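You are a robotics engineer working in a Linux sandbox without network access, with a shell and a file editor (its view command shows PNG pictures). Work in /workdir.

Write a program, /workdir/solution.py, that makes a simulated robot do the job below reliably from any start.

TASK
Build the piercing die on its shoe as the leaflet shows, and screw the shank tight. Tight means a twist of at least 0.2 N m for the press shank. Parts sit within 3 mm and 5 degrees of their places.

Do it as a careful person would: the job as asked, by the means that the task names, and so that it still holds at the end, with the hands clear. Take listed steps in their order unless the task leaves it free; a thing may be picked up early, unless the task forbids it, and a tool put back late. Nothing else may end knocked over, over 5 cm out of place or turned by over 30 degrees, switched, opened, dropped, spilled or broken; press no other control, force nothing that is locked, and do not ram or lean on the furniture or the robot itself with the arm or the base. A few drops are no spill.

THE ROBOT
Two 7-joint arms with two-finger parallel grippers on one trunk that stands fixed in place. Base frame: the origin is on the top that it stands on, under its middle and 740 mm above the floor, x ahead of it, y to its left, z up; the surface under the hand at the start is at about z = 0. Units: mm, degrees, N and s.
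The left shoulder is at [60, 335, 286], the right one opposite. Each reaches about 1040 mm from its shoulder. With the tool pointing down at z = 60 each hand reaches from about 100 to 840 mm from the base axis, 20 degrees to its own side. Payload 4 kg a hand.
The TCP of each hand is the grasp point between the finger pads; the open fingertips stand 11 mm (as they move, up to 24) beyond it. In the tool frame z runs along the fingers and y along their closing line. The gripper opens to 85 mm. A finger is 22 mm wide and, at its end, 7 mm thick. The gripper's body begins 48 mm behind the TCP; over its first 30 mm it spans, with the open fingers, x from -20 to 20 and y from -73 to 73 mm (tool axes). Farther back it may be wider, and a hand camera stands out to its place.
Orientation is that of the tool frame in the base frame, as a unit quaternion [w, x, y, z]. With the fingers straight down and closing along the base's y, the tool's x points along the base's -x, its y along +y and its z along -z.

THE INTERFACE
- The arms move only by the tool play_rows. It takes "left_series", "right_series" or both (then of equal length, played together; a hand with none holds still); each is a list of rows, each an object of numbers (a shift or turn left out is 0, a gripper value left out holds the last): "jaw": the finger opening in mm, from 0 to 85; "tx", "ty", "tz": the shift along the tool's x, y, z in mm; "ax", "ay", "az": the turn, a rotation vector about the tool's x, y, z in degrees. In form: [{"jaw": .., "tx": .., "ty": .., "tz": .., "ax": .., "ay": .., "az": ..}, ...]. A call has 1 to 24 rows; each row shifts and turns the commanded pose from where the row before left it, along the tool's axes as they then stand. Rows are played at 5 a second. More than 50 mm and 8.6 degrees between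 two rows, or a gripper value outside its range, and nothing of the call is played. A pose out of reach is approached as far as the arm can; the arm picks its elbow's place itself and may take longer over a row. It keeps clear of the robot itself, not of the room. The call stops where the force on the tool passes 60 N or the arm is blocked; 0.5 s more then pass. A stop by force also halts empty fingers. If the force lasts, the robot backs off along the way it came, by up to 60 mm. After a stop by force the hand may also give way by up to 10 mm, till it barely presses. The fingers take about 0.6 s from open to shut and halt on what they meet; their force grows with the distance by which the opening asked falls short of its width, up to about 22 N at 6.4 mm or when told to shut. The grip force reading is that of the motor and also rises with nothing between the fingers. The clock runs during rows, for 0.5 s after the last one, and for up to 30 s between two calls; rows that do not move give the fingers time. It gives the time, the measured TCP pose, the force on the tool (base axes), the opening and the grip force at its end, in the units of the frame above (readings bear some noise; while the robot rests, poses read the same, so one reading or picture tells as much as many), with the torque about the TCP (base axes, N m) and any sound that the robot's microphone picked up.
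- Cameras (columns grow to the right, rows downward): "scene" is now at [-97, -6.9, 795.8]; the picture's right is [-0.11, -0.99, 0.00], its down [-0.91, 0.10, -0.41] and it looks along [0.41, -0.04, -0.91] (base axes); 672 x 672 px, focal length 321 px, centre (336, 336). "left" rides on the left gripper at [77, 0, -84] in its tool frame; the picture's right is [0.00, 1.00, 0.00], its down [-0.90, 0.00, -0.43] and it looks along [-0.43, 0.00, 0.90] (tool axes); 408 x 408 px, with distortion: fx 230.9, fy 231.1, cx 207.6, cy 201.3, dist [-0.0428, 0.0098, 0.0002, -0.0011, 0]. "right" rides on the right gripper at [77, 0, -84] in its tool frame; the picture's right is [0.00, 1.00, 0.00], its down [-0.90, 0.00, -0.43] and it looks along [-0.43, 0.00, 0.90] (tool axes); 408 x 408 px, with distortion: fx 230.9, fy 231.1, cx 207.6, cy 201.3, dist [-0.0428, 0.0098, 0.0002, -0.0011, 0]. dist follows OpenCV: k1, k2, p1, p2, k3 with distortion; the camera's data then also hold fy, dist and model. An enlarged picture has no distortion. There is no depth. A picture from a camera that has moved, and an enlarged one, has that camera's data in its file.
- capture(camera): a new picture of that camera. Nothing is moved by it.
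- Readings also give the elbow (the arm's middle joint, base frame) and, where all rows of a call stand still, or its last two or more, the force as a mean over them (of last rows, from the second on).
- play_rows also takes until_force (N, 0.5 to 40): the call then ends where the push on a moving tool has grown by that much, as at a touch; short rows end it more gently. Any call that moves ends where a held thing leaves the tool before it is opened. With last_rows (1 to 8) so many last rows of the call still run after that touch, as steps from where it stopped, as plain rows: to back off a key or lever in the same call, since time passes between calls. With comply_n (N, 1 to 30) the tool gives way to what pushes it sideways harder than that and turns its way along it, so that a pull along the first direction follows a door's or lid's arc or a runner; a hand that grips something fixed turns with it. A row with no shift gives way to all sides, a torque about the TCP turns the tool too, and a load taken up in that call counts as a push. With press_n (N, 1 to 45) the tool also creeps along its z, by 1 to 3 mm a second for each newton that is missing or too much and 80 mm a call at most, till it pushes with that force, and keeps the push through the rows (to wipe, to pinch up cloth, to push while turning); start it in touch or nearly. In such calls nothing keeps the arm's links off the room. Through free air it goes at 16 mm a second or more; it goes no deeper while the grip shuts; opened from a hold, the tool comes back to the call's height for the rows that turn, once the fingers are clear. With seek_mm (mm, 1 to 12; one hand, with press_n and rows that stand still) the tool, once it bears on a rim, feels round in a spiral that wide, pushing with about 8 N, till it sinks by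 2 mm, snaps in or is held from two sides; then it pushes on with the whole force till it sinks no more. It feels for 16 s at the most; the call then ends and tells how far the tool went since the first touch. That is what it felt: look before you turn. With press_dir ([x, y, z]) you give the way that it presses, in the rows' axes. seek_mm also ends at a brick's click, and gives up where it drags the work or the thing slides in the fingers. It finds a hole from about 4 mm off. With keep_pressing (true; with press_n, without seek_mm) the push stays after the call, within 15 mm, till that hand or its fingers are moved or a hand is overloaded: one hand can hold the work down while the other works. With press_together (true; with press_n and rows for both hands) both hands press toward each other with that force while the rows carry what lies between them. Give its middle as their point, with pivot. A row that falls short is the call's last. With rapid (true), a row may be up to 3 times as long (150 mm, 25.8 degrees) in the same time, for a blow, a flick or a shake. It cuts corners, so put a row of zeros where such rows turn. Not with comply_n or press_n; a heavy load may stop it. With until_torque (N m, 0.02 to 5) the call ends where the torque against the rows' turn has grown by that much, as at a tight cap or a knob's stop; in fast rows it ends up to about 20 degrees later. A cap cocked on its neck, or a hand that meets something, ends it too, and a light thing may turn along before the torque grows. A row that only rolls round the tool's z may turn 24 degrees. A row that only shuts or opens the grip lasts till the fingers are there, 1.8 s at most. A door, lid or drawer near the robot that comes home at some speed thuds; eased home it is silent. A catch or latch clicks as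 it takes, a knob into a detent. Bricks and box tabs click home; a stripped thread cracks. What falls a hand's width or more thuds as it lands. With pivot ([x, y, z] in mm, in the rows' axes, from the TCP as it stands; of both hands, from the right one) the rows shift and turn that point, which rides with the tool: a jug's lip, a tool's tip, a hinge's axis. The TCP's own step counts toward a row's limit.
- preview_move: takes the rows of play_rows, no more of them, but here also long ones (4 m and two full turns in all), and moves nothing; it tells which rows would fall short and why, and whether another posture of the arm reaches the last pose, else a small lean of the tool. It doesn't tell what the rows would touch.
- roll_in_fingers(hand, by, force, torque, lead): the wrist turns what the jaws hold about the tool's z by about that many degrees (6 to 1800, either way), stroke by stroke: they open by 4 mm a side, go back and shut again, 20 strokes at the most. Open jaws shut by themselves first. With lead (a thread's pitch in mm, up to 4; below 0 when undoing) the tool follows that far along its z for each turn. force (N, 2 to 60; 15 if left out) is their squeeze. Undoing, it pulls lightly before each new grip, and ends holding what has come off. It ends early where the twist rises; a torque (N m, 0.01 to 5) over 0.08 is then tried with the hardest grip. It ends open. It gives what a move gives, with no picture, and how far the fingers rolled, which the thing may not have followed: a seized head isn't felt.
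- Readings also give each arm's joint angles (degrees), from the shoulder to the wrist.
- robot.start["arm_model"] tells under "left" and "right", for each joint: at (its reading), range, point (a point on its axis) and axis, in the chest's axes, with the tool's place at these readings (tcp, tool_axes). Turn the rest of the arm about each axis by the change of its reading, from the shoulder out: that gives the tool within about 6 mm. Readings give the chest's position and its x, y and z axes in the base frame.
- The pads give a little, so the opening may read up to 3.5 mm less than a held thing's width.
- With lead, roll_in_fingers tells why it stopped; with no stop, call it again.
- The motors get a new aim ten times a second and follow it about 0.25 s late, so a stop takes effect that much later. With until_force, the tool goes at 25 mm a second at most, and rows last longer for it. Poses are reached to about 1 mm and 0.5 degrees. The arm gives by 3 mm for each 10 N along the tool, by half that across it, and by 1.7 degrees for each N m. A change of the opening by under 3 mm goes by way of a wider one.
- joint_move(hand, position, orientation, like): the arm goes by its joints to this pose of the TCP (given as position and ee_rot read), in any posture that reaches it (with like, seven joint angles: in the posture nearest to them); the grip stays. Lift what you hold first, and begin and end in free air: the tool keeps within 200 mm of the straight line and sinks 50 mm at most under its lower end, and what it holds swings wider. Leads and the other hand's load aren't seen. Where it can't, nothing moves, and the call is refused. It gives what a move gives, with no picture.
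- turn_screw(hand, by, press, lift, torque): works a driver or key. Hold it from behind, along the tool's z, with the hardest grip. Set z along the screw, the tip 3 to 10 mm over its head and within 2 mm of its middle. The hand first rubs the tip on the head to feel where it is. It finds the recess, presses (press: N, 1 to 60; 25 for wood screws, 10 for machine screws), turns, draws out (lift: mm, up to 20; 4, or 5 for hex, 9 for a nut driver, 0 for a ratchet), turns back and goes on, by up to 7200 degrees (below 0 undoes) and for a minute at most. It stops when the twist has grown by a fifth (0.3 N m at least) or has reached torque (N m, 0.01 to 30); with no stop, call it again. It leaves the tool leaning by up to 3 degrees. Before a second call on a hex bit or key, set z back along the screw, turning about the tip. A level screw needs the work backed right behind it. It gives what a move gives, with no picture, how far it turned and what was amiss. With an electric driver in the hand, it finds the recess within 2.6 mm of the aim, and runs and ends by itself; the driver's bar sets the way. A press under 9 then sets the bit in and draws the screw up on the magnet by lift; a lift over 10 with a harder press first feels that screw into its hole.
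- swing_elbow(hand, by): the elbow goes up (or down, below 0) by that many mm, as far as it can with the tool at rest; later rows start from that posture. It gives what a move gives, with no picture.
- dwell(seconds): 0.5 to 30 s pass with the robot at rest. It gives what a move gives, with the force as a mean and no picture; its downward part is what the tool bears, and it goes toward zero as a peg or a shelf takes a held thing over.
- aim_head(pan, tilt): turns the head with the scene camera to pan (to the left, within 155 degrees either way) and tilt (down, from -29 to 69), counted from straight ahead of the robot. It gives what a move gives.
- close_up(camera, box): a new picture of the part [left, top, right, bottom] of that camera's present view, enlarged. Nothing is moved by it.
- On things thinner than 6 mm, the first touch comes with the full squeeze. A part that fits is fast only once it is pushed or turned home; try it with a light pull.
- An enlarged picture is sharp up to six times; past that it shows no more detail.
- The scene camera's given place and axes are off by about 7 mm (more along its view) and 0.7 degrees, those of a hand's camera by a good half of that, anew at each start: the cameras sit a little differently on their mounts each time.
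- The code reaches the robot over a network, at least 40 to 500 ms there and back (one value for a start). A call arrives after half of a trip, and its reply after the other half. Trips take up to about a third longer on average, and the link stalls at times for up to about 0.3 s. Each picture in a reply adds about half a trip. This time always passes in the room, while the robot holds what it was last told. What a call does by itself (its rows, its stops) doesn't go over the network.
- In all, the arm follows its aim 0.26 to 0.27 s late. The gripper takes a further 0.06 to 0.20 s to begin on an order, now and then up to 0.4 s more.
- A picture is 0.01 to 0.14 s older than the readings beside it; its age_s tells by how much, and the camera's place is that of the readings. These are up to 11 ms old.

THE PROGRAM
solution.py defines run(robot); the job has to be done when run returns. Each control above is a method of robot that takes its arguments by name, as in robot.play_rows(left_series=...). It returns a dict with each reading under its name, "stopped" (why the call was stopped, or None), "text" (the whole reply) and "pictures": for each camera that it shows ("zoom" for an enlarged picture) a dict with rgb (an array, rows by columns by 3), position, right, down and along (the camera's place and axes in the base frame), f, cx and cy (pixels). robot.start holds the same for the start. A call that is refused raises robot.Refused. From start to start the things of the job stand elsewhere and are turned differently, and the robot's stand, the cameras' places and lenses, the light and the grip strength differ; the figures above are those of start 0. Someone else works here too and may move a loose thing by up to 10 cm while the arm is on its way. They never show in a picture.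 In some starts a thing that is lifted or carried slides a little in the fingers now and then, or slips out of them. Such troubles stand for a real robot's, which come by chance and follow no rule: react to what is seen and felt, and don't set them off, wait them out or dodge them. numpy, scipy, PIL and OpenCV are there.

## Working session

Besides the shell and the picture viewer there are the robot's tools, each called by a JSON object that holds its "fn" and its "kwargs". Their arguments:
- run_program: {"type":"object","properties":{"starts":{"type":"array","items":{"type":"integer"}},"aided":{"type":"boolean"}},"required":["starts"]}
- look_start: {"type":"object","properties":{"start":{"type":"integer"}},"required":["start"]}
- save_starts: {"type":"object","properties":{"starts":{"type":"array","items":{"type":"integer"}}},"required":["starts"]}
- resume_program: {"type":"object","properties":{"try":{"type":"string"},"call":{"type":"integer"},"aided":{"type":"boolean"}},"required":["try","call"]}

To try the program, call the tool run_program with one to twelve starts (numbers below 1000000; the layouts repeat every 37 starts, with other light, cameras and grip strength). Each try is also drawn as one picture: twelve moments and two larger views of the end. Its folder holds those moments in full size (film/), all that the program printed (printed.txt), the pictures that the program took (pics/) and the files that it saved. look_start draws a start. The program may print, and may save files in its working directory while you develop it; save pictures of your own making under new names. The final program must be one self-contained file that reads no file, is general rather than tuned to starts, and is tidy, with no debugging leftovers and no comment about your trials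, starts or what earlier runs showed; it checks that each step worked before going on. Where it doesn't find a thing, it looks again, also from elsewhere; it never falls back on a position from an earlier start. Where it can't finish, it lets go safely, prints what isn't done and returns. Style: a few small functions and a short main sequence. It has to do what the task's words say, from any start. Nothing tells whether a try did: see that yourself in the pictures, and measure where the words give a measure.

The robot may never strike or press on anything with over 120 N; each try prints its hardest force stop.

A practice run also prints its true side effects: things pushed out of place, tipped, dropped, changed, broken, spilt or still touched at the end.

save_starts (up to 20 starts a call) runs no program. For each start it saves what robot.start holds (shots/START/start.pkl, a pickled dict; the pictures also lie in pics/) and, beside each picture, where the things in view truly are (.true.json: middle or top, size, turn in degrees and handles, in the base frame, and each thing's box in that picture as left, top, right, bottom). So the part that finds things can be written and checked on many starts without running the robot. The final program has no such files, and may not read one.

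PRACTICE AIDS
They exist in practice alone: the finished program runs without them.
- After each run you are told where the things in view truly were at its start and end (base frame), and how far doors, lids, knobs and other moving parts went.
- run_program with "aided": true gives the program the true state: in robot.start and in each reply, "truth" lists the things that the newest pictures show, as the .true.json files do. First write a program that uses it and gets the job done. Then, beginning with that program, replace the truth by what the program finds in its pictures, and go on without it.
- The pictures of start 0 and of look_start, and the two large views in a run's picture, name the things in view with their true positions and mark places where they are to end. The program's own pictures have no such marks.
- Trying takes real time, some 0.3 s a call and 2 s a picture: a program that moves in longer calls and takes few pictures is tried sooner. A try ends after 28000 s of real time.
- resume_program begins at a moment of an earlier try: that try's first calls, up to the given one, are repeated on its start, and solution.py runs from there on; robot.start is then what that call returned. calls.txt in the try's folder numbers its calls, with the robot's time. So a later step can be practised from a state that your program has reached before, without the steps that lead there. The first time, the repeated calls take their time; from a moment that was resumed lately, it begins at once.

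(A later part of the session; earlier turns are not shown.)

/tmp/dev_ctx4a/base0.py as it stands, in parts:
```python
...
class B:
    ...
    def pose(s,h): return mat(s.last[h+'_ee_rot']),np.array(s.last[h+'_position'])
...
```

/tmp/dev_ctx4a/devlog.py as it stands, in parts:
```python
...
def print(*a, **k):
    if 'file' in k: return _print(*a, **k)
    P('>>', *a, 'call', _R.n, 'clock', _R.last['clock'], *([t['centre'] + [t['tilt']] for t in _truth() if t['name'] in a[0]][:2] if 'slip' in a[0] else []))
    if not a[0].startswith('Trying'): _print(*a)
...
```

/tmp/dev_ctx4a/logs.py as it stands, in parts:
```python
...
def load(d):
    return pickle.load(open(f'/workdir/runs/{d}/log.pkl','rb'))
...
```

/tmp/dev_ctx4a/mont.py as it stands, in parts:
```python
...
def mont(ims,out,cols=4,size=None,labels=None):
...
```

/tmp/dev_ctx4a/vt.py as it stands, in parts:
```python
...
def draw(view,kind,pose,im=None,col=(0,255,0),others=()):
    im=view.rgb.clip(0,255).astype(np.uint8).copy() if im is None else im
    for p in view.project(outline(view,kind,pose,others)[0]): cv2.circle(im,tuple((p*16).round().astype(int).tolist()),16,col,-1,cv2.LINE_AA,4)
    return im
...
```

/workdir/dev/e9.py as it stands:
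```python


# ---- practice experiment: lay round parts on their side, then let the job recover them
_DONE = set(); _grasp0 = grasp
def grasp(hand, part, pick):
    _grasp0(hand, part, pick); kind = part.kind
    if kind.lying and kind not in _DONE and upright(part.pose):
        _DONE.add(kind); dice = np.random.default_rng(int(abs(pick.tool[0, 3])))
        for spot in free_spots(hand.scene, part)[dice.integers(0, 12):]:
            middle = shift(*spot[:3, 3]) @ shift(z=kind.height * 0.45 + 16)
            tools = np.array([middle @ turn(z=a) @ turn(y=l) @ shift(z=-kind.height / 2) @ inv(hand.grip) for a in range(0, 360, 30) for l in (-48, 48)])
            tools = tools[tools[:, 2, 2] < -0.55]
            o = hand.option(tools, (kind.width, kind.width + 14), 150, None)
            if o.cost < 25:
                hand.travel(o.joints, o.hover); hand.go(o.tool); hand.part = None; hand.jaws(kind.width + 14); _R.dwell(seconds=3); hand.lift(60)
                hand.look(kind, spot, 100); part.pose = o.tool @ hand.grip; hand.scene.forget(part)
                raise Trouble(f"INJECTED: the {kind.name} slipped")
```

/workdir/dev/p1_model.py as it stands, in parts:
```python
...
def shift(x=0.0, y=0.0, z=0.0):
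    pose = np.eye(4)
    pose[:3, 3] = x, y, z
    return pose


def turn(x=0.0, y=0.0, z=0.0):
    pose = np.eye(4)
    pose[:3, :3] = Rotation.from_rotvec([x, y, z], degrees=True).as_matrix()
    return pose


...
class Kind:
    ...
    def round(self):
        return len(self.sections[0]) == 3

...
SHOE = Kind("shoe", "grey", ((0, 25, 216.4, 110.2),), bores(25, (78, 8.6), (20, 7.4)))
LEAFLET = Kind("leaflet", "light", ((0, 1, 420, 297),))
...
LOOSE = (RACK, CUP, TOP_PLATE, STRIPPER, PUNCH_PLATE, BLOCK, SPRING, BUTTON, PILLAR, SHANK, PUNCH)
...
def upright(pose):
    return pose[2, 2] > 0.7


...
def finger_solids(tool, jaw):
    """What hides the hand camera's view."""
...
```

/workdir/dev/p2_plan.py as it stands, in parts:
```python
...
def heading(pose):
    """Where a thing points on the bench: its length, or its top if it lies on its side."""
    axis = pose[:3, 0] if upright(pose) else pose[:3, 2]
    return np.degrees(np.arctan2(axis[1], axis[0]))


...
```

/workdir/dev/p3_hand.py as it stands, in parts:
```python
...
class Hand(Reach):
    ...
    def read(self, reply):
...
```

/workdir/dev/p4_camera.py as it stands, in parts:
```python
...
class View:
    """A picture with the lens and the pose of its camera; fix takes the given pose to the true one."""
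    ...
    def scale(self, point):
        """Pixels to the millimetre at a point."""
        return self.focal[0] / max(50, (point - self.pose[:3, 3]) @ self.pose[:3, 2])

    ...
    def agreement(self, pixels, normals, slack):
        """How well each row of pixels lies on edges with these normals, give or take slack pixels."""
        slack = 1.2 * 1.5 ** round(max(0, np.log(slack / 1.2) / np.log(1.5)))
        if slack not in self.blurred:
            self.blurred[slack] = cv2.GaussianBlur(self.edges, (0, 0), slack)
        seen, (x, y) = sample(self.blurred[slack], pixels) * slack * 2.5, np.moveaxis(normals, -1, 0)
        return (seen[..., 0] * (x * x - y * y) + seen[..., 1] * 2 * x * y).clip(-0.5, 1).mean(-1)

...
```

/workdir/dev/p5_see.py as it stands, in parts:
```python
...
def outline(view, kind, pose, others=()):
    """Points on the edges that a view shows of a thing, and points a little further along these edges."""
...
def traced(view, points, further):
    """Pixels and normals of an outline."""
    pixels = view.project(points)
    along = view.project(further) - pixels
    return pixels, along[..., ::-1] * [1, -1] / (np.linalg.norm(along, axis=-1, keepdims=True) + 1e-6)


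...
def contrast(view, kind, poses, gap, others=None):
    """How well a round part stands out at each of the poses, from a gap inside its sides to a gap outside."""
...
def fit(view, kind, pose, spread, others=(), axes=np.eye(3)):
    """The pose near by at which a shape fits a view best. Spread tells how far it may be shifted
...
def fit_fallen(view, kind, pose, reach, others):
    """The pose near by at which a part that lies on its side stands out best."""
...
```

{"fn": "run_program", "kwargs": {"starts": [39,48,50,56], "aided": true}}

```text
start 39: the program ran to its end; ended at 1195 s after 719 calls; force stops 0; side effects: none; picture: runs/018_start39/film.png
truly, at the start (base frame, mm): guide pillar middle [481.0, 406.0, 74.0], turned -100.0 degrees; die button middle [310.0, -106.0, 8.0], turned 67.0 degrees; die spring middle [459.0, -98.0, 25.0], turned -12.0 degrees; round punch middle [240.0, 127.0, 29.0], turned 65.0 degrees; guide pillar middle [473.0, 361.0, 74.0], turned -100.0 degrees; die button middle [187.0, 287.0, 8.0], turned -147.0 degrees; die spring middle [220.0, -79.0, 25.0], turned -84.0 degrees; round punch middle [226.0, 324.0, 29.0], turned 163.0 degrees; die block middle [288.0, 219.0, 8.0], turned -39.0 degrees; stripper bridge middle [243.0, 1.0, 7.0], turned 13.0 degrees; punch plate middle [217.0, -340.0, 8.0], turned -119.0 degrees; top plate middle [345.0, -300.0, 8.0], turned 92.0 degrees; press shank middle [452.0, 29.0, 34.0], turned -108.0 degrees; leaflet middle [610.0, 22.0, 133.0], turned -88.0 degrees; shank holder middle [475.0, -250.0, 17.0], turned -90.0 degrees; pillar holder middle [470.0, 346.0, 17.0], turned -100.0 degrees
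truly, at the end (base frame, mm): guide pillar middle [390.0, 88.0, 66.0], turned 169.0 degrees; die spring middle [389.0, -68.0, 55.0], turned 163.0 degrees; round punch middle [390.0, 30.0, 78.0], turned 83.0 degrees; guide pillar middle [390.0, -68.0, 66.0], turned 102.0 degrees; die button middle [390.0, -10.0, 33.0], turned 134.0 degrees; die spring middle [390.0, 88.0, 55.0], turned -25.0 degrees; round punch middle [390.0, -10.0, 78.0], turned 56.0 degrees; die block middle [390.0, 10.0, 33.0], turned -90.0 degrees; stripper bridge middle [390.0, 10.0, 48.0], turned 90.0 degrees; punch plate middle [390.0, 10.0, 88.0], turned -90.0 degrees; top plate middle [390.0, 10.0, 104.0], turned 90.0 degrees; press shank middle [390.0, 10.0, 120.0], turned -104.0 degrees; leaflet middle [610.0, 22.0, 133.0], turned -88.0 degrees; shank holder middle [475.0, -250.0, 17.0], turned -90.0 degrees; pillar holder middle [470.0, 346.0, 17.0], turned -100.0 degrees
The die is built and its shank is tight.

start 48: the program ran to its end; ended at 3430 s after 1336 calls; force stops 0; side effects: none; picture: runs/018_start48/film.png
truly, at the start (base frame, mm): guide pillar middle [243.0, 154.0, 74.0], turned 1.0 degrees; die button middle [306.0, -141.0, 8.0], turned -107.0 degrees; die spring middle [416.0, -175.0, 25.0], turned -31.0 degrees; round punch middle [432.0, 138.0, 29.0], turned -143.0 degrees; guide pillar middle [288.0, 155.0, 74.0], turned 1.0 degrees; die button middle [636.0, -65.0, 8.0], turned -100.0 degrees; die spring middle [816.0, 55.0, 25.0], turned 167.0 degrees; round punch middle [469.0, -1.0, 29.0], turned -177.0 degrees; die block middle [345.0, -22.0, 8.0], turned -131.0 degrees; stripper bridge middle [134.0, 83.0, 7.0], turned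 -80.0 degrees; punch plate middle [778.0, -115.0, 8.0], turned -40.0 degrees; top plate middle [981.0, 124.0, 8.0], turned -73.0 degrees; press shank middle [550.0, -34.0, 34.0], turned 138.0 degrees; leaflet middle [561.0, 325.0, 133.0], turned 0.0 degrees; pillar holder middle [303.0, 155.0, 17.0], turned 1.0 degrees
truly, at the end (base frame, mm): guide pillar middle [512.0, 90.0, 66.0], turned 2.0 degrees; round punch middle [611.0, 90.0, 78.0], turned -151.0 degrees; guide pillar middle [668.0, 90.0, 66.0], turned -19.0 degrees; die button middle [610.0, 90.0, 33.0], turned 156.0 degrees; die spring middle [512.0, 89.0, 55.0], turned -135.0 degrees; round punch middle [571.0, 90.0, 78.0], turned 79.0 degrees; die block middle [590.0, 90.0, 33.0], turned -180.0 degrees; punch plate middle [590.0, 90.0, 88.0], turned 0.0 degrees; top plate middle [590.0, 90.0, 104.0], turned -180.0 degrees; press shank middle [391.0, -97.0, 14.0], turned -160.0 degrees; pillar holder middle [303.0, 155.0, 17.0], turned 1.0 degrees
Stopped: the press shank could not be seated. Not done: press shank, tightening the shank

start 50: the program ran to its end; ended at 5447 s after 1512 calls; force stops 0; side effects: none; picture: runs/018_start50/film.png
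truly, at the start (base frame, mm): guide pillar middle [188.0, 183.0, 74.0], turned -11.0 degrees; die button middle [482.0, -43.0, 8.0], turned 142.0 degrees; die spring middle [703.0, 165.0, 25.0], turned 56.0 degrees; round punch middle [450.0, 161.0, 29.0], turned 55.0 degrees; guide pillar middle [232.0, 174.0, 74.0], turned -11.0 degrees; die button middle [445.0, 56.0, 8.0], turned -9.0 degrees; die spring middle [588.0, -15.0, 25.0], turned -70.0 degrees; round punch middle [545.0, -5.0, 29.0], turned 89.0 degrees; die block middle [595.0, -101.0, 8.0], turned 92.0 degrees; stripper bridge middle [303.0, -15.0, 7.0], turned -134.0 degrees; punch plate middle [841.0, -122.0, 8.0], turned 33.0 degrees; top plate middle [970.0, 114.0, 8.0], turned -119.0 degrees; press shank middle [775.0, 29.0, 34.0], turned -170.0 degrees; leaflet middle [609.0, 327.0, 133.0], turned 0.0 degrees; pillar holder middle [247.0, 171.0, 17.0], turned -11.0 degrees
truly, at the end (base frame, mm): guide pillar middle [668.0, 90.0, 66.0], turned -86.0 degrees; die button middle [610.0, 90.0, 33.0], turned -108.0 degrees; die spring middle [703.0, 165.0, 25.0], turned 56.0 degrees; round punch middle [450.0, 161.0, 29.0], turned 55.0 degrees; guide pillar middle [330.0, -46.0, 11.0], turned 79.0 degrees; die button middle [570.0, 90.0, 33.0], turned 44.0 degrees; die spring middle [588.0, -15.0, 25.0], turned -70.0 degrees; round punch middle [545.0, -5.0, 29.0], turned 89.0 degrees; die block middle [590.0, 90.0, 33.0], turned 180.0 degrees; stripper bridge middle [590.0, 89.0, 48.0], turned 180.0 degrees; punch plate middle [841.0, -122.0, 8.0], turned 33.0 degrees; top plate middle [970.0, 114.0, 8.0], turned -119.0 degrees; press shank middle [775.0, 29.0, 34.0], turned -170.0 degrees
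Stopped: the guide pillar could not be seated. Not done: guide pillar, die spring, die spring, punch plate, round punch, round punch, top plate, press shank, tightening the shank

start 56: the program ran to its end; ended at 1291 s after 751 calls; force stops 0; side effects: none; picture: runs/018_start56/film.png
truly, at the start (base frame, mm): guide pillar middle [432.0, 252.0, 74.0], turned -88.0 degrees; die button middle [254.0, -242.0, 8.0], turned 107.0 degrees; die spring middle [181.0, -173.0, 25.0], turned 14.0 degrees; round punch middle [276.0, 28.0, 29.0], turned 75.0 degrees; guide pillar middle [433.0, 207.0, 74.0], turned -88.0 degrees; die button middle [586.0, 192.0, 8.0], turned 50.0 degrees; die spring middle [295.0, -176.0, 25.0], turned -97.0 degrees; round punch middle [599.0, 243.0, 29.0], turned -66.0 degrees; die block middle [128.0, 42.0, 8.0], turned -172.0 degrees; stripper bridge middle [340.0, 140.0, 7.0], turned -110.0 degrees; punch plate middle [213.0, -391.0, 8.0], turned 85.0 degrees; top plate middle [323.0, -396.0, 8.0], turned -94.0 degrees; press shank middle [416.0, -411.0, 34.0], turned -115.0 degrees; shank holder middle [475.0, -350.0, 17.0], turned -90.0 degrees; pillar holder middle [434.0, 192.0, 17.0], turned -88.0 degrees; leaflet middle [597.0, -90.0, 133.0], turned -88.0 degrees
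truly, at the end (base frame, mm): guide pillar middle [390.0, -12.0, 66.0], turned -102.0 degrees; die spring middle [390.0, -11.0, 55.0], turned 55.0 degrees; round punch middle [286.0, 76.0, 7.0], turned 23.0 degrees; guide pillar middle [390.0, -168.0, 66.0], turned 94.0 degrees; die button middle [390.0, -110.0, 33.0], turned 98.0 degrees; die spring middle [208.0, -43.0, 13.0], turned -179.0 degrees; round punch middle [599.0, 243.0, 29.0], turned -66.0 degrees; die block middle [390.0, -90.0, 33.0], turned 90.0 degrees; stripper bridge middle [390.0, -90.0, 48.0], turned -90.0 degrees; punch plate middle [213.0, -391.0, 8.0], turned 85.0 degrees; top plate middle [323.0, -396.0, 8.0], turned -94.0 degrees; press shank middle [416.0, -411.0, 34.0], turned -115.0 degrees; pillar holder middle [434.0, 192.0, 17.0], turned -88.0 degrees
Stopped: the die spring could not be seated. Not done: die spring, punch plate, round punch, round punch, top plate, press shank, tightening the shank
```

```bash
cd /workdir; for s in 39 56; do echo "=== $s"; cat runs/018_start$s/out.txt | grep -v '^FIND\|found; lacks' | cut -c1-170; done
```

```text
=== 39
ready shoe [390.1  10.2] yaw 90.0 [ 3.9 -6.3 -9.9 -0.6 -0.1 -0.6] [ 0.3 -0.   1.5 -0.2  0.4 -0.2] [-0.3  1.3 -2.3  0.1  0.2 -0.1] clock 72.1
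plan die block r c5 [292. 217.  26.] lean 20  call 61
plan die button r c4 [ 311. -105.   30.] lean -0  call 92
>> Trying again: INJECTED: the die button slipped. call 114 clock 192.2 [138.0, 111.0, 8.0, 0] [187.0, 287.0, 8.0, 0]
   NEW die button [138.1 110.4   0. ] up err [ 0.1 -0.6  0. ] 0 call 124
plan die button r c3 [139. 111.  30.] lean -0  call 130
plan die button r c4 [189. 280.  30.] lean 30 STAGE [290. 250.   0.] call 160
plan die button l c5 [293. 250.  30.] lean -10  call 190
plan stripper bridge l c2 [243.   1.  24.] lean -0  call 217
plan guide pillar l c0 [473. 362. 130.] lean -0  call 246
>> Trying again: INJECTED: the guide pillar slipped. call 266 clock 374.1 [481.0, 406.0, 74.0, 0] [175.0, -204.0, 11.0, 93]
   NEW guide pillar [ 121.1 -230.6   15. ] lying 25 err [ 1.2 -0.9  0.4] 93 call 276
plan guide pillar l c0 [481. 406. 130.] lean -0  call 281
plan guide pillar l c7 [ 200. -193.   28.] lean 40  call 312
   locate 8 guide pillar m 0.89 err [-2.  -1.7  0.4] call 314
   locate 4 guide pillar m 0.84 err [-3.2 -2.8  0.4] call 319
   held m 0.45 moved [ 3.5  1.1 -0.3] tilt 92.5 err [ 0.5 -0.2  1.1] 93 call 324
   held m 0.63 moved [-1.  -0.   0.1] tilt 0.7 err [-0.7 -0.9  0.7] 1 call 329
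plan die spring l c6 [459. -97.  50.] lean -0  call 345
>> Trying again: INJECTED: the die spring slipped. call 366 clock 512.6 [135.0, 160.0, 13.0, 90] [220.0, -79.0, 25.0, 0]
   NEW die spring [128.1 184.7  13. ] lying -76 err [-0.6  0.5  0. ] 90 call 375
plan die spring l c4 [220. -79.  50.] lean -0  call 381
plan die spring r c11 [140. 141.  27.] lean 40  call 413
   held m 0.43 moved [-0.1  0.8 -0.4] tilt 84.6 err [-2.1 -0.7  1.9] 90 call 427
>> Trying again: the hand cannot set the die spring down as it holds it. call 427 clock 589.4
   REFUSED joint_move it found no way there; nothing moved {'hand': '', 'position': array([540.,  -1., 424.]), 'orientation': '', 'like': array([ 43.,   4.,   9., 114.,  
   REFUSED joint_move it found no way there; nothing moved {'hand': '', 'position': array([536., -64., 425.]), 'orientation': '', 'like': array([ 43.,  -0.,   6., 111.,  
   REFUSED joint_move it found no way there; nothing moved {'hand': '', 'position': array([612.,  42., 395.]), 'orientation': '', 'like': array([ 41.,  17.,   5.,  98.,  
   REFUSED joint_move it found no way there; nothing moved {'hand': '', 'position': array([290.,  19., 442.]), 'orientation': '', 'like': array([ 63., -22.,  -0., 132.,  
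>> Trying again: the right arm did not get where it was sent. call 427 clock 589.4
   REFUSED joint_move it found no way there; nothing moved {'hand': '', 'position': array([566., -12., 447.]), 'orientation': '', 'like': array([ 60.,   5.,  27., 109.,  
   REFUSED joint_move it found no way there; nothing moved {'hand': '', 'position': array([450., -16., 251.]), 'orientation': '', 'like': array([ 36.,  10.,  -8., 123.,  
   REFUSED joint_move it found no way there; nothing moved {'hand': '', 'position': array([333., 103., 310.]), 'orientation': '', 'like': array([ 54.,   5.,  -9., 121.,  
   REFUSED joint_move it found no way there; nothing moved {'hand': '', 'position': array([397.,  17., 226.]), 'orientation': '', 'like': array([ 52.,  12.,  -0., 120.,  
>> Trying again: the right arm did not get where it was sent. call 427 clock 589.4
   REFUSED joint_move it found no way there; nothing moved {'hand': '', 'position': array([419., -34., 305.]), 'orientation': '', 'like': array([ 29.,   2.,  -8., 117.,  
   held m 0.51 moved [-0.1  0.1  0.2] tilt 0.7 err [ 3.  -1.   0.7] 6 call 433
plan die spring r c4 [221. -30.  50.] lean -0  call 446
plan punch plate l c8 [ 220. -334.   25.] lean 40  call 478
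plan round punch l c3 [240. 127.  65.] lean -0  call 509
>> Trying again: INJECTED: the round punch slipped. call 527 clock 758.5 [181.0, -102.0, 7.0, 87] [226.0, 324.0, 29.0, 0]
   NEW round punch [ 153.6 -101.7    4.9] lying -3 err [ 1.1 -1.1 -0.6] 87 call 537
plan round punch l c9 [ 214. -103.   28.] lean 40  call 543
   held m 0.62 moved [ 0.8 -0.1  0.4] tilt 87.2 err [ 0.8 -0.4  0.5] 87 call 555
   held m 0.49 moved [-0.  -0.1 -0.2] tilt 0.3 err [-0.9  0.1  0.3] 2 call 560
   seated m 0.76 err [ 0.1  1.2 -0.5] 0 call 568
plan round punch l c6 [231. 323.  65.] lean -20  call 575
plan top plate r c4 [ 345. -300.   23.] lean -0  call 607
plan press shank r c0 [453.  29.  69.] lean -0  call 635
>> Trying again: INJECTED: the press shank slipped. call 656 clock 931.9 [294.0, -244.0, 14.0, 92]
   NEW press shank [ 262.6 -230.    14.9] lying -25 err [-0.5 -0.2 -0.3] 92 call 665
   locate 12 press shank m 0.57 err [ 0.3 -0.2 -0.3] call 669
plan press shank r c8 [ 323. -258.   28.] lean 40  call 670
   locate 8 press shank m 0.56 err [ 0.4 -1.  -0.3] call 673
   locate 4 press shank m 0.46 err [ 0.4 -0.6 -0.3] call 679
   held m 0.56 moved [-0.6  0.1  1.6] tilt 88.0 err [-0.5  0.3  4.3] 92 call 683
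   held m 0.47 moved [ 0.4 -0.1 -0.2] tilt 0.9 err [-4.1  0.  -0.5] 3 call 688
   stop 707 roll_in_fingers the twist at the wrist rose to the torque asked for
>> The die is built and its shank is tight. call 709 clock 1193.6
=== 56
ready shoe [390.2 -90.1] yaw 90.0 [-0.5 -4.2  0.4 -0.1 -0.5 -0.4] [-4.1  1.3 -7.9  0.  -0.1  0.3] [ 0.  -0.   9.5  0.4 -0.3 -0. ] clock 79.3
plan die block r c4 [129.  42.  25.] lean -10  call 59
plan die button l c9 [ 254. -240.   30.] lean 10  call 90
>> Trying again: INJECTED: the die button slipped. call 110 clock 208.1 [198.0, 194.0, 8.0, 0] [586.0, 192.0, 8.0, 0]
   NEW die button [199.  194.2   0. ] up err [1.  0.2 0. ] 0 call 119
plan die button r c4 [199. 192.  30.] lean -10  call 125
plan die button l c3 [587. 192.  30.] lean -0  call 155
plan stripper bridge l c2 [340. 139.  24.] lean -0  call 186
>> Trying again: the stripper bridge is not where it was. call 194 clock 323.8
   NEW stripper bridge [297.3 216.3   0. ] up err [0.3 0.3 0. ] 0 call 203
plan stripper bridge l c5 [298. 217.  25.] lean -10  call 208
plan guide pillar l c0 [434. 207. 130.] lean -0  call 237
>> Trying again: INJECTED: the guide pillar slipped. call 257 clock 408.5 [432.0, 252.0, 74.0, 0] [272.0, -45.0, 11.0, 93]
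   GONE round punch [276.2  27.4   0. ] err [ -9.8 -48.6  21.5] call 266
   NEW guide pillar [235.3 -95.6  15. ] lying 36 err [2.5 1.3 0.4] 93 call 266
   NEW round punch [281.4  48.6   4.9] lying 78 err [ 1.4  0.4 -0.6] 87 call 266
plan guide pillar l c0 [432. 252. 130.] lean -0  call 271
   GONE round punch [598.4 242.9   0. ] err [-0.6 -0.1 -0.5] call 300
   NEW round punch [659.2 298.9   4.9] lying 44 err [ 80.7  75.6 -22.6] 0 call 300
   OFF round punch [659.2 298.9   4.9] [ 80.7  75.6 -22.6] call 304
plan guide pillar l c2 [298. -50.  26.] lean -0 STAGE [560. 187.  15.] call 306
   held m 0.6 moved [-1.  -1.8 -1.5] tilt 92.3 err [ 0.4  0.1 -0.2] 93 call 318
   held m 0.82 moved [-0.3 -0.3 -0. ] tilt 93.5 err [ 0.2 -0.5 -0.2] 94 call 323
plan guide pillar l c7 [555. 275.  28.] lean 40  call 338
   locate 8 guide pillar m 0.81 err [-0.1 -2.   0.4] call 340
   locate 4 guide pillar m 0.78 err [-0.1 -2.8  0.4] call 344
   held m 0.22 moved [ 0.5  3.  -1.5] tilt 92.2 err [ 0.3 -0.1 -0.4] 93 call 348
   held m 0.55 moved [ 1.7  1.5 -0.1] tilt 0.9 err [0.5 0.6 0.2] 1 call 353
plan die spring l c6 [ 293. -174.   50.] lean 10  call 369
>> Trying again: INJECTED: the die spring slipped. call 389 clock 632.1 [181.0, -173.0, 25.0, 0] [593.0, 189.0, 13.0, 90]
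   GONE round punch [659.2 298.9   4.9] err [ 80.7  75.6 -22.6] call 398
   NEW die spring [597.9 214.4  13. ] lying -96 err [2.2 0.5 0. ] 90 call 398
   NEW round punch [599.3 243.    0. ] up err [ 0.3  0.  -0.5] 0 call 398
plan die spring l c6 [ 182. -172.   50.] lean 10  call 404
plan die spring l c2 [593. 179.  26.] lean -0 STAGE [208. -19.  13.] call 435
   locate 4 die spring m 1.01 err [ 0.5 -2.   0. ] call 443
   held m 0.46 moved [0.5 1.2 0.8] tilt 96.5 err [-0.1 -0.8 -1.2] 90 call 447
   held m 0.44 moved [ 0.4 -0.5 -0. ] tilt 90.2 err [-0.9 -0.7 -1.5] 96 call 452
   locate 12 die spring m 0.96 err [-0.3 -3.8  0. ] call 464
plan die spring l c19 [208. -65.  27.] lean -40  call 465
   locate 8 die spring m 0.97 err [-0.3 -3.8  0. ] call 467
>> Trying again: the die spring is not where it was. call 473 clock 826.2
   NEW die spring [207.2 -69.1  13. ] lying 90 err [-1.  -1.1  0. ] 90 call 484
plan die spring r c14 [207. -23.  27.] lean -40  call 490
   locate 8 die spring m 0.5 err [-0.3  6.5  0. ] call 492
>> Trying again: the die spring is not where it was. call 498 clock 863.1
   NEW die spring [207.2 -69.4  13. ] lying 90 err [-1.  -1.4  0. ] 90 call 508
plan die spring r c14 [208. -25.  27.] lean -40  call 514
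   locate 8 die spring m 0.54 err [-0.2  6.5  0. ] call 516
>> Trying again: the die spring has moved. call 516 clock 887.5
   locate 12 die spring m 0.98 err [0.2 3.5 0. ] call 521
plan die spring r c15 [208. -21.  27.] lean -40  call 522
   locate 8 die spring m 0.5 err [-0.3  7.2  0. ] call 524
>> Trying again: the die spring is not where it was. call 530 clock 902.2
   NEW die spring [206.8 -18.9  13. ] lying -90 err [-1.  -0.9  0. ] 90 call 540
   OFF die spring [208.4 -10.6  13. ] [0.5 7.4 0. ] call 544
   locate 12 die spring m 0.95 err [-0.5 10.   0. ] call 545
plan die spring l c17 [208. -51.  27.] lean -40  call 547
   locate 8 die spring m 0.95 err [-0.5 10.   0. ] call 549
>> Trying again: the die spring is not where it was. call 555 clock 934.9
   NEW die spring [207.2 -69.3  13. ] lying 90 err [-0.9 -1.3  0. ] 90 call 566
   locate 12 die spring m 0.94 err [ 0.3 -4.8  0. ] call 571
plan die spring r c14 [208. -30.  27.] lean -40  call 572
   locate 8 die spring m 0.44 err [ 0.1 -5.2  0. ] call 574
>> Trying again: the die spring is not where it was. call 578 clock 968.9
   NEW die spring [206.8 -19.2  13. ] lying -90 err [-1.  -1.2  0. ] 90 call 588
   locate 12 die spring m 0.96 err [-0.3 -4.   0. ] call 593
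plan die spring l c19 [208. -65.  27.] lean -40  call 594
   locate 8 die spring m 0.97 err [ 0.1 -4.5  0. ] call 596
>> Trying again: the die spring is not where it was. call 602 clock 998.7
   NEW die spring [207.2 -69.4  13. ] lying 90 err [-1.  -1.4  0. ] 90 call 613
plan die spring r c14 [208. -25.  27.] lean -40  call 619
   locate 8 die spring m 0.51 err [-0.3  6.8  0. ] call 621
>> Trying again: the die spring has moved. call 621 clock 1028.2
   locate 12 die spring m 0.97 err [-0.4  3.1  0. ] call 626
plan die spring r c15 [207. -22.  27.] lean -40  call 627
   locate 8 die spring m 0.46 err [-0.1  7.1  0. ] call 629
>> Trying again: the die spring is not where it was. call 635 clock 1043.4
   NEW die spring [206.9 -19.2  13. ] lying -90 err [-1.  -1.2  0. ] 90 call 645
   OFF round punch [281.4  53.8   4.9] [ 1.7  5.5 -0.6] call 649
   locate 12 die spring m 0.97 err [-0.6 -3.   0. ] call 650
plan die spring l c19 [208. -64.  27.] lean -40  call 651
   locate 8 die spring m 0.99 err [-0.6 -3.   0. ] call 653
>> Trying again: the die spring is not where it was. call 659 clock 1074.0
   OFF round punch [279.4  42.9   4.9] [-0.6 -5.3 -0.6] call 751
>> Stopped: the die spring could not be seated. Not done: die spring, punch plate, round punch, round punch, top plate, press shank, tightening the shank call 751 clock 1
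```

```bash
cd /workdir; for s in 48 50; do echo "=== $s"; cat runs/018_start$s/out.txt | grep -v '^FIND\|found; lacks\|OFF' | cut -c1-150 | head -90; done
```

```text
=== 48
ready shoe [589.7  90.2] yaw -0.0 [-3.9 -6.8 -8.3 -0.3  0.3 -0.1] [-4.   0.  -0.   0.4  0.2  0.1] [-1.7 -2.2  4.1 -0.1  0.2  0.1] clock 81.2
plan die block r c2 [344. -22.  24.] lean -0  call 59
   stop 80 play_rows stopped in row 2 (right hand): it sank and bears again, or is held from two sides; the commanded pose is now t
   seek 80 ['the right tool went since the first touch: [-0.1, -0.2, -25.9]', 'stopped in row 2 (right hand): it sank and bears again, or is held from
plan die button r c4 [634. -63.  30.] lean 10  call 89
>> Trying again: INJECTED: the die button slipped. call 109 clock 198.0 [306.0, -141.0, 8.0, 0] [569.0, -181.0, 8.0, 0]
   NEW die button [ 569.4 -182.3    0. ] up err [ 0.4 -1.3  0. ] 0 call 118
plan die button r c4 [ 567. -181.   30.] lean 10  call 123
plan die button r c3 [ 306. -141.   30.] lean -0  call 152
plan stripper bridge r c3 [133.  84.  24.] lean -0  call 181
plan guide pillar r c3 [283. 154. 130.] lean 20  call 210
>> Trying again: INJECTED: the guide pillar slipped. call 230 clock 359.4 [243.0, 153.0, 74.0, 0] [390.0, -75.0, 11.0, 93]
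   NEW guide pillar [339.1 -47.9  15. ] lying -29 err [ 2.4 -2.3  0.4] 93 call 239
plan guide pillar r c7 [414. -88.  28.] lean 40  call 244
   locate 8 guide pillar m 0.61 err [-1.5  1.6  0.4] call 246
   locate 4 guide pillar m 0.56 err [-3.1  2.2  0.4] call 252
   held m 0.47 moved [ 3.5 -1.9 -1. ] tilt 92.0 err [-0.3  0.2  0.7] 93 call 256
   held m 0.55 moved [-0.9  0.2  0. ] tilt 0.4 err [-0.4  0.4 -0.2] 1 call 262
plan guide pillar r c1 [243. 154. 130.] lean -0  call 278
plan die spring r c9 [810.  52.  50.] lean 30  call 308
>> Trying again: INJECTED: the die spring slipped. call 328 clock 525.9 [416.0, -175.0, 25.0, 0] [281.0, -47.0, 13.0, 90]
   NEW die spring [273.8 -23.1  13. ] lying -78 err [-2.  -0.6  0. ] 90 call 337
   GONE die spring [273.8 -23.1  13. ] err [-2.  -0.6  0. ] call 342
plan die spring l c4 [ 416. -174.   50.] lean -0  call 344
   NEW die spring [284.1 -72.   13. ] lying 102 err [-2.  -0.5  0. ] 90 call 377
   locate 12 die spring m 0.85 err [-0.1  2.7  0. ] call 381
plan die spring r c13 [277. -27.  27.] lean -40  call 382
   locate 8 die spring m 0.92 err [-0.1  2.7  0. ] call 384
>> Trying again: the die spring is not where it was. call 390 clock 611.7
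   NEW die spring [284. -73.  13.] lying 100 err [-1.2 -1.4  0. ] 90 call 399
plan die spring r c13 [278. -28.  27.] lean 40  call 404
   held m 0.46 moved [ 0.   0.2 -0.6] tilt 84.9 err [0.1 0.7 2. ] 90 call 416
   held m 0.68 moved [0.  0.2 0.2] tilt 0.5 err [ 0.2 -1.7  0.9] 5 call 421
   seated m 0.81 err [-0.3  1.3  0. ] 0 call 430
plan punch plate r c5 [ 774. -111.   25.] lean 30  call 438
plan round punch r c4 [466.   0.  65.] lean 10  call 467
>> Trying again: INJECTED: the round punch slipped. call 487 clock 755.4 [432.0, 138.0, 29.0, 0] [317.0, 6.0, 7.0, 87]
   NEW round punch [291.4  19.1   4.9] lying -27 err [-0.2  0.2 -0.6] 87 call 496
plan round punch l c2 [432. 138.  65.] lean -0  call 503
   seated m 0.86 err [-1.3  0.2 -0.5] 0 call 526
plan round punch r c9 [347.  -9.  28.] lean 40  call 533
   held m 0.98 moved [ 0.1 -0.4  0.7] tilt 86.6 err [ 0.5 -0.3  1.4] 87 call 545
   held m 0.61 moved [-0.2 -0.3  0.1] tilt 1.3 err [-0.3  0.5 -0.4] 1 call 550
   seated m 0.46 err [-1.3  0.2 -0.5] 0 call 558
   locate 12 top plate m -1 err [-1.7  0.2  0. ] call 565
plan top plate l c20 [989.  54.  41.] lean 58 DRAG [ -75. -130.] call 566
   dragged err [ 7.8 -1.2  0. ] yaw 81 -92.0 force [1.2 0.8 8.1]
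plan top plate r c11 [920. -82.  44.] lean 45 DRAG [-130.  -75.] call 584
   dragged err [-8.9 -0.2  0. ] yaw 56 -126.0 force [2.8 1.5 7.5]
plan top plate r c12 [844. -97.  24.] lean 50  call 600
   locate 8 top plate m 0.8 err [1.6 1.  0. ] call 602
plan press shank r c2 [548. -32.  69.] lean 10  call 630
>> Trying again: INJECTED: the press shank slipped. call 650 clock 1114.2 [391.0, -97.0, 14.0, 92]
   NEW press shank [380.6 -65.4  14.9] lying -73 err [-0.2 -0.8 -0.3] 92 call 659
>> Trying again: the press shank is not where it was. call 663 clock 1146.1
   NEW press shank [380.8 -65.8  14.9] lying -72 err [ 0.  -1.2 -0.3] 92 call 671
>> Trying again: the press shank is not where it was. call 675 clock 1178.5
   NEW press shank [380.5 -65.8  14.9] lying -72 err [-0.2 -1.2 -0.3] 92 call 683
>> Trying again: the press shank is not where it was. call 687 clock 1211.6
   NEW press shank [479.5 100.5  25. ] up err [ 88.5 197.5  45. ] 92 call 707
>> Trying again: no hand can get at the press shank. call 707 clock 1289.1
   NEW press shank [ 231.3 -209.7    0. ] up err [-159.7 -112.7   20. ] 92 call 881
   GONE press shank [ 231.3 -209.7    0. ] err [-159.7 -112.7   20. ] call 884
>> Trying again: the press shank is not where it was. call 884 clock 1905.1
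>> Stopped: the press shank could not be seated. Not done: press shank, tightening the shank call 1336 clock 3429.7
=== 50
ready shoe [590.3  90. ] yaw -0.2 [  9.4  -6.4 -13.2  -0.2  -0.2   0.9] [-0.7  0.9  0.4 -0.2 -0.3 -0.2] [-1.6 -1.4 -6.4 -0.3  0.4  0. ] clock 77.1
plan die block r c2 [ 595. -100.   24.] lean -0  call 61
plan die button r c8 [445.  58.  30.] lean -10  call 92
>> Trying again: INJECTED: the die button slipped. call 112 clock 190.4 [482.0, -43.0, 8.0, 0] [311.0, -186.0, 8.0, 0]
   NEW die button [ 309.6 -185.8    0. ] up err [-1.4  0.2  0. ] 0 call 121
plan die button l c3 [482. -42.  30.] lean -0  call 128
   held m 0.85 moved [ 0.  -0.  -0.8] tilt 0.1 err [-2.7  0.2 -3.7] 0 call 143
   stop 149 play_rows stopped in row 2 (left hand): it sank and bears again, or is held from two sides; the commanded pose is now th
   seek 149 ['the left tool went since the first touch: [-1.8, 0.1, 0.2]', 'stopped in row 2 (left hand): it sank and bears again, or is held from two
plan die button l c4 [ 310. -183.   30.] lean 10  call 158
plan stripper bridge l c2 [303. -14.  24.] lean -0  call 187
   stop 200 joint_move stopped (left hand): the held thing left the tool; the commanded pose is now the measured one
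   SOUND 200 joint_move heard: thud
   posture off 200 [ 24.  43.   0.  66.  -0.  72. -24.] [  9.  -6.   0.  11.  -0.  -4. -22.]
>> Trying again: the stripper bridge slipped out of the fingers. call 201 clock 303.1 [419.0, -4.0, 7.0, 0]
   NEW stripper bridge [419.   -3.4   0. ] up err [-0.   0.6  0. ] 0 call 209
plan stripper bridge l c2 [420.  -3.  24.] lean -0  call 216
plan guide pillar l c4 [234. 174. 130.] lean -10  call 245
   stop 258 joint_move stopped (left hand): the held thing left the tool; the commanded pose is now the measured one
   SOUND 258 joint_move heard: thud
>> Trying again: the guide pillar slipped out of the fingers. call 259 clock 372.4 [188.0, 183.0, 74.0, 0] [330.0, -46.0, 11.0, 93]
   NEW guide pillar [393.2 -56.   15. ] lying 171 err [ 3.  -0.7  0.4] 93 call 269
   GONE press shank [775.9  28.5   0. ] err [ 0.9 -0.5  0. ] call 273
   locate 12 guide pillar m 0.68 err [ 6.  -1.3  0.4] call 274
plan guide pillar r c10 [308. -43.  28.] lean -40  call 275
   locate 8 guide pillar m 0.46 err [17.8 -3.1  0.4] call 277
>> Trying again: the guide pillar has moved. call 277 clock 437.9
   locate 12 guide pillar m 0.65 err [ 5.1 -1.   0.4] call 282
plan guide pillar r c10 [307. -43.  28.] lean -40  call 283
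>> Trying again: the guide pillar is not where it was. call 285 clock 467.8
   NEW guide pillar [391.9 -56.1  15. ] lying 171 err [ 1.7 -0.6  0.4] 93 call 295
   locate 12 guide pillar m 0.68 err [ 6.3 -1.1  0.4] call 300
plan guide pillar r c10 [308. -43.  28.] lean -40  call 301
   locate 8 guide pillar m 0.42 err [17.2 -3.2  0.4] call 303
>> Trying again: the guide pillar has moved. call 303 clock 541.0
   locate 12 guide pillar m 0.66 err [ 4.4 -1.1  0.4] call 308
plan guide pillar r c10 [306. -43.  28.] lean -40  call 309
>> Trying again: the guide pillar is not where it was. call 311 clock 571.3
   NEW press shank [775.6  28.4   0. ] up err [ 0.6 -0.6  0. ] 0 call 321
   NEW guide pillar [389.1 -55.5  15. ] lying 171 err [-1.   0.4  0.4] 93 call 381
   GONE press shank [776.   28.6   0. ] err [ 1.  -0.4  0. ] call 384
   locate 12 guide pillar m 0.65 err [ 6.7 -0.8  0.4] call 385
plan guide pillar r c10 [309. -42.  28.] lean -40  call 386
   locate 8 guide pillar m 0.52 err [18.  -3.2  0.4] call 388
>> Trying again: the guide pillar has moved. call 388 clock 915.2
   locate 12 guide pillar m 0.65 err [ 4.3 -0.6  0.4] call 393
plan guide pillar r c10 [306. -42.  28.] lean -40  call 394
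>> Trying again: the guide pillar is not where it was. call 396 clock 942.8
   NEW press shank [777.3 237.3   0. ] up err [  2.3 208.3   0. ] 0 call 415
   GONE shank holder [850.7 175.6   0. ] err None call 468
plan guide pillar r c3 [189. 179. 130.] lean 20  call 491
   GONE press shank [777.3 237.3   0. ] err [  2.3 208.3   0. ] call 526
   NEW shank holder [850.9 174.8   0. ] up err None None call 526
   NEW press shank [822.  375.3   0. ] up err [ 47.  346.3   0. ] 0 call 529
   NEW guide pillar [245.2 -21.2  15. ] lying -20 err [-27.6   4.1   0.4] 93 call 715
   GONE guide pillar [245.2 -21.2  15. ] err [-27.6   4.1   0.4] call 718
>> Trying again: the guide pillar is not where it was. call 718 clock 2274.9
>> Stopped: the guide pillar could not be seated. Not done: guide pillar, die spring, die spring, punch plate, round punch, round punch, top plate, pr
```

```bash
cd /workdir; export OMP_NUM_THREADS=1; cat > /tmp/l1.py <<'E'
exec(open('/workdir/dev/vt.py').read())
K={k.name:k for k in LOOSE+(SHOE,LEAFLET)}; out=[]
for s in (39,48,50,56):
    L=[e for e in load(f'018_start{s}') if e[2]]
    for n,e in enumerate(L,1):
        t=e[3]
        if e[0]=='close_up' and t and t['tag'] in('hover','low','last','held') and not upright(t['at']):
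            tr=[a for a in e[2]['truth'] if a['name']==t['part'] and a['tilt']>45]
            if tr: out.append((s,n,e[2]['pictures'],t,min(tr,key=lambda a:np.linalg.norm(a['centre']-t['at'][:3,3]))))
    del L
pickle.dump(out,open('/tmp/lying.pkl','wb')); print(len(out)); print(out[0][4])
ims=[]
for s,n,P,t,tr in out:
    if (s,n) in [(50,273),(50,274),(50,277),(50,285),(56,464),(56,467),(56,473),(56,492),(56,498),(48,390),(48,663),(39,679)]:
        v=View(pic({'pictures':P}),t['fix'],finger_solids(t['tool'],t['jaw'])); ims.append(draw(v,K[t['part']],t['at']))
mont(ims,4,'/tmp/m.png',340)
E
python3 /tmp/l1.py
```

```text
121
{'name': 'guide pillar', 'centre': [175.0, -204.0, 11.0], 'size': [27.0, 27.0, 122.0], 'yaw': 114.0, 'tilt': 93, 'foot_top_z': [-8.0, 31.0]}
```

View /tmp/m.png

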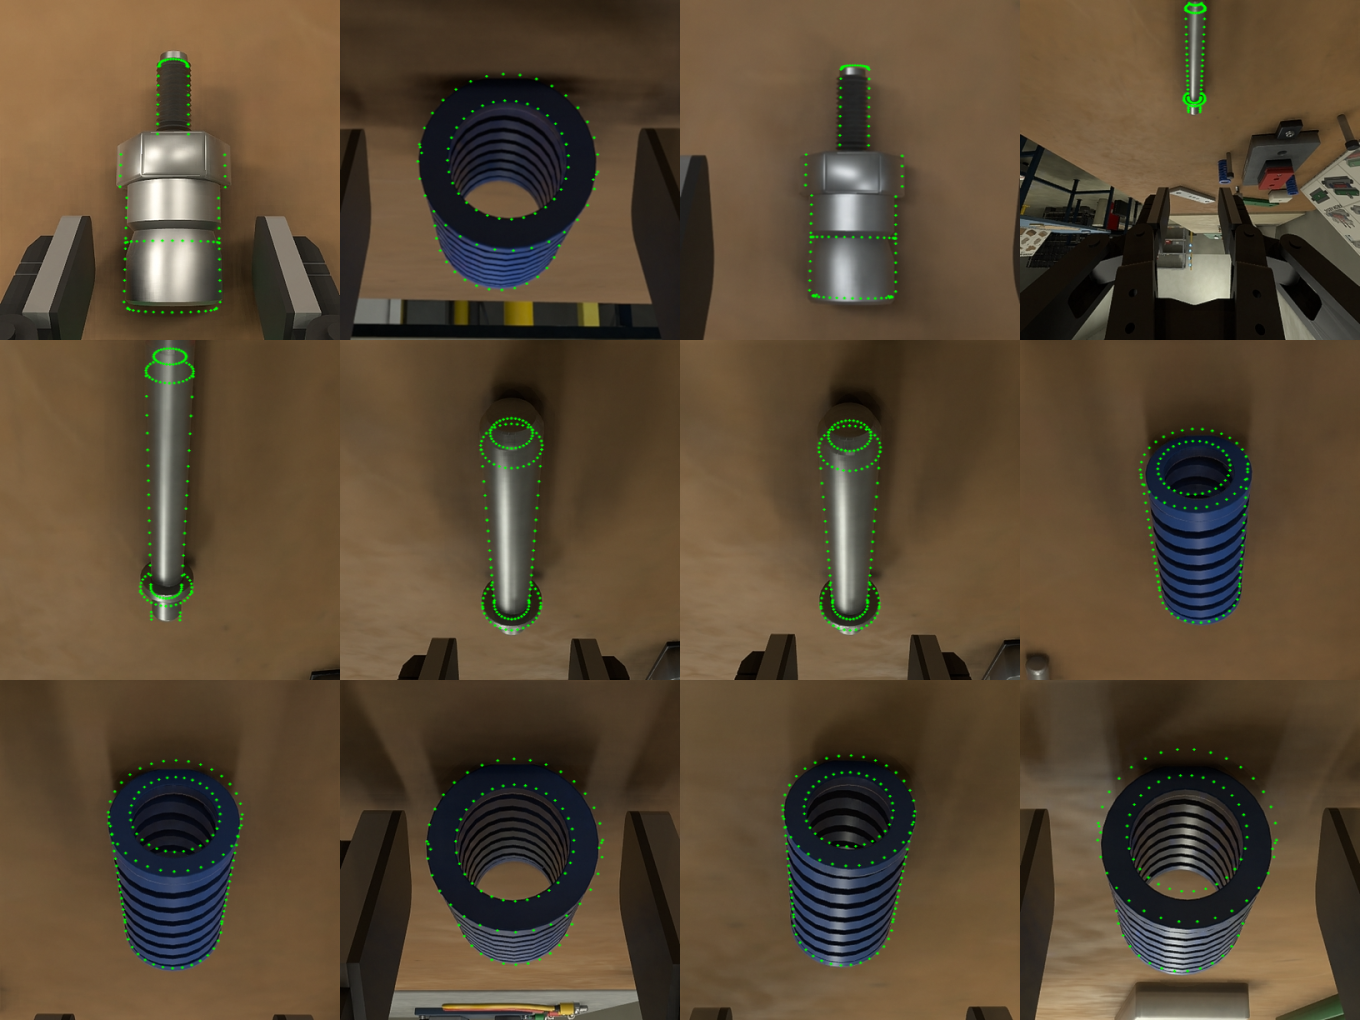

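```bash
cd /workdir; export OMP_NUM_THREADS=1; cat > /tmp/l2.py <<'E'
exec(open('/workdir/dev/vt.py').read())
K={k.name:k for k in LOOSE+(SHOE,LEAFLET)}; R={}; dice=np.random.default_rng(1)
def escore(v,k,p):
    a,b=outline(v,k,p)
    return v.agreement(*traced(v,a,b),0.45*v.scale(p[:3,3])) if len(a)>=28 else np.nan
def cscore(v,k,p): return contrast(v,k,p[None],1+1.5/v.scale(p[:3,3]),[])[0]
for s,n,P,t,tr in pickle.load(open('/tmp/lying.pkl','rb')):
    if t['tag']=='held': continue
    k=K[t['part']]; v=View(pic({'pictures':P}),t['fix'],finger_solids(t['tool'],t['jaw'])); c=np.array(tr['centre'],float); reach={'hover':12,'low':8,'last':4}[t['tag']]
    at=t['at']; mid=lambda p:(p@shift(z=k.height/2))[:3,3]
    if np.linalg.norm(mid(at)-c)>20: continue
    true=shift(*(c-mid(at))*[1,1,0])@at; ax=at[:3,2]; ac=np.cross(ax,[0,0,1]); graze=abs((c-v.pose[:3,3])@ax)/np.linalg.norm(c-v.pose[:3,3])
    if np.isnan(escore(v,k,true)): continue
    p0=shift(*dice.uniform(-1,1,2)*reach*.45)@shift(*c)@turn(z=dice.uniform(-1,1)*reach/3)@shift(*-c)@true
    A=fit_fallen(v,k,p0,reach,[]); B=fit(v,k,p0,(reach,reach,0,0,0,4+reach/2)); C=fit(v,k,A,(reach,reach,0,0,0,3))
    R.setdefault((k.name,graze>.6),[]).append([[(mid(p)-c)@ax,(mid(p)-c)@ac,(heading(p)-heading(at)+90)%180-90,escore(v,k,p),cscore(v,k,p)] for p in(A,B,C)])
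for key,r in sorted(R.items()):
    r=np.array(r); print(key,len(r))
    for i,nm in enumerate(('contrast','edges','both')):
        a=np.abs(r[:,i]); print('   %-8s'%nm,'along',np.percentile(a[:,0],[50,100]),'across',np.percentile(a[:,1],[50,100]),'ang',np.percentile(a[:,2],[50,100]),'edge',(100*np.nanpercentile(a[:,3],[0,20,50])).round(),'contr',(100*np.percentile(a[:,4],[0,20,50])).round())
E
time python3 /tmp/l2.py
```

```text
('die spring', np.False_) 14
   contrast along [0.8 4.4] across [0.5 1.9] ang [2.2 4.2] edge [ 6. 16. 40.] contr [78. 85. 93.]
   edges    along [0.3 0.9] across [0.3 0.7] ang [1.5 3. ] edge [58. 62. 67.] contr [78. 80. 87.]
   both     along [0.4 0.9] across [0.3 0.7] ang [1.7 3.3] edge [58. 62. 67.] contr [78. 81. 87.]
('die spring', np.True_) 40
   contrast along [ 4.2 12. ] across [0.4 3.7] ang [ 0.6 10.6] edge [32. 38. 47.] contr [29. 91. 99.]
   edges    along [0.5 2.1] across [0.1 0.6] ang [0.5 1.1] edge [72. 83. 86.] contr [28. 87. 97.]
   both     along [ 0.8 10.3] across [0.2 3.5] ang [0.5 9.9] edge [56. 76. 85.] contr [26. 87. 97.]
('guide pillar', np.False_) 29
   contrast along [2.4 8. ] across [0.2 1.2] ang [0.2 0.8] edge [12. 21. 29.] contr [78. 84. 88.]
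   edges    along [0.2 0.9] across [0.3 4.8] ang [0.1 0.5] edge [26. 46. 54.] contr [ 0. 53. 58.]
   both     along [0.2 4.4] across [0.3 4.8] ang [0.1 0.5] edge [26. 46. 54.] contr [ 0. 53. 58.]
('guide pillar', np.True_) 6
   contrast along [11.  12.2] across [0.4 0.6] ang [0.3 0.5] edge [14. 17. 17.] contr [56. 57. 59.]
   edges    along [0.4 0.8] across [0.3 0.4] ang [0.1 0.3] edge [51. 52. 52.] contr [49. 51. 52.]
   both     along [2.9 6. ] across [0.3 0.5] ang [0.2 0.3] edge [30. 34. 43.] contr [50. 52. 53.]
('press shank', np.False_) 10
   contrast along [1.1 2.2] across [0.3 0.5] ang [0.3 0.7] edge [21. 24. 29.] contr [55. 60. 79.]
   edges    along [1.  1.5] across [0.2 1.9] ang [0.6 4.8] edge [23. 27. 41.] contr [43. 53. 72.]
   both     along [0.9 1.5] across [0.2 0.5] ang [0.4 1. ] edge [23. 27. 41.] contr [50. 55. 77.]
('round punch', np.False_) 8
   contrast along [0.4 1. ] across [0.6 1.1] ang [0.3 0.6] edge [26. 34. 48.] contr [95. 98. 99.]
   edges    along [0.4 0.7] across [0.8 2.5] ang [0.4 3.7] edge [31. 42. 56.] contr [64. 92. 99.]
   both     along [0.4 0.9] across [0.7 1.5] ang [0.4 1.6] edge [31. 42. 56.] contr [86. 92. 99.]
real	0m34.369s
user	0m32.507s
sys	0m1.871s
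```

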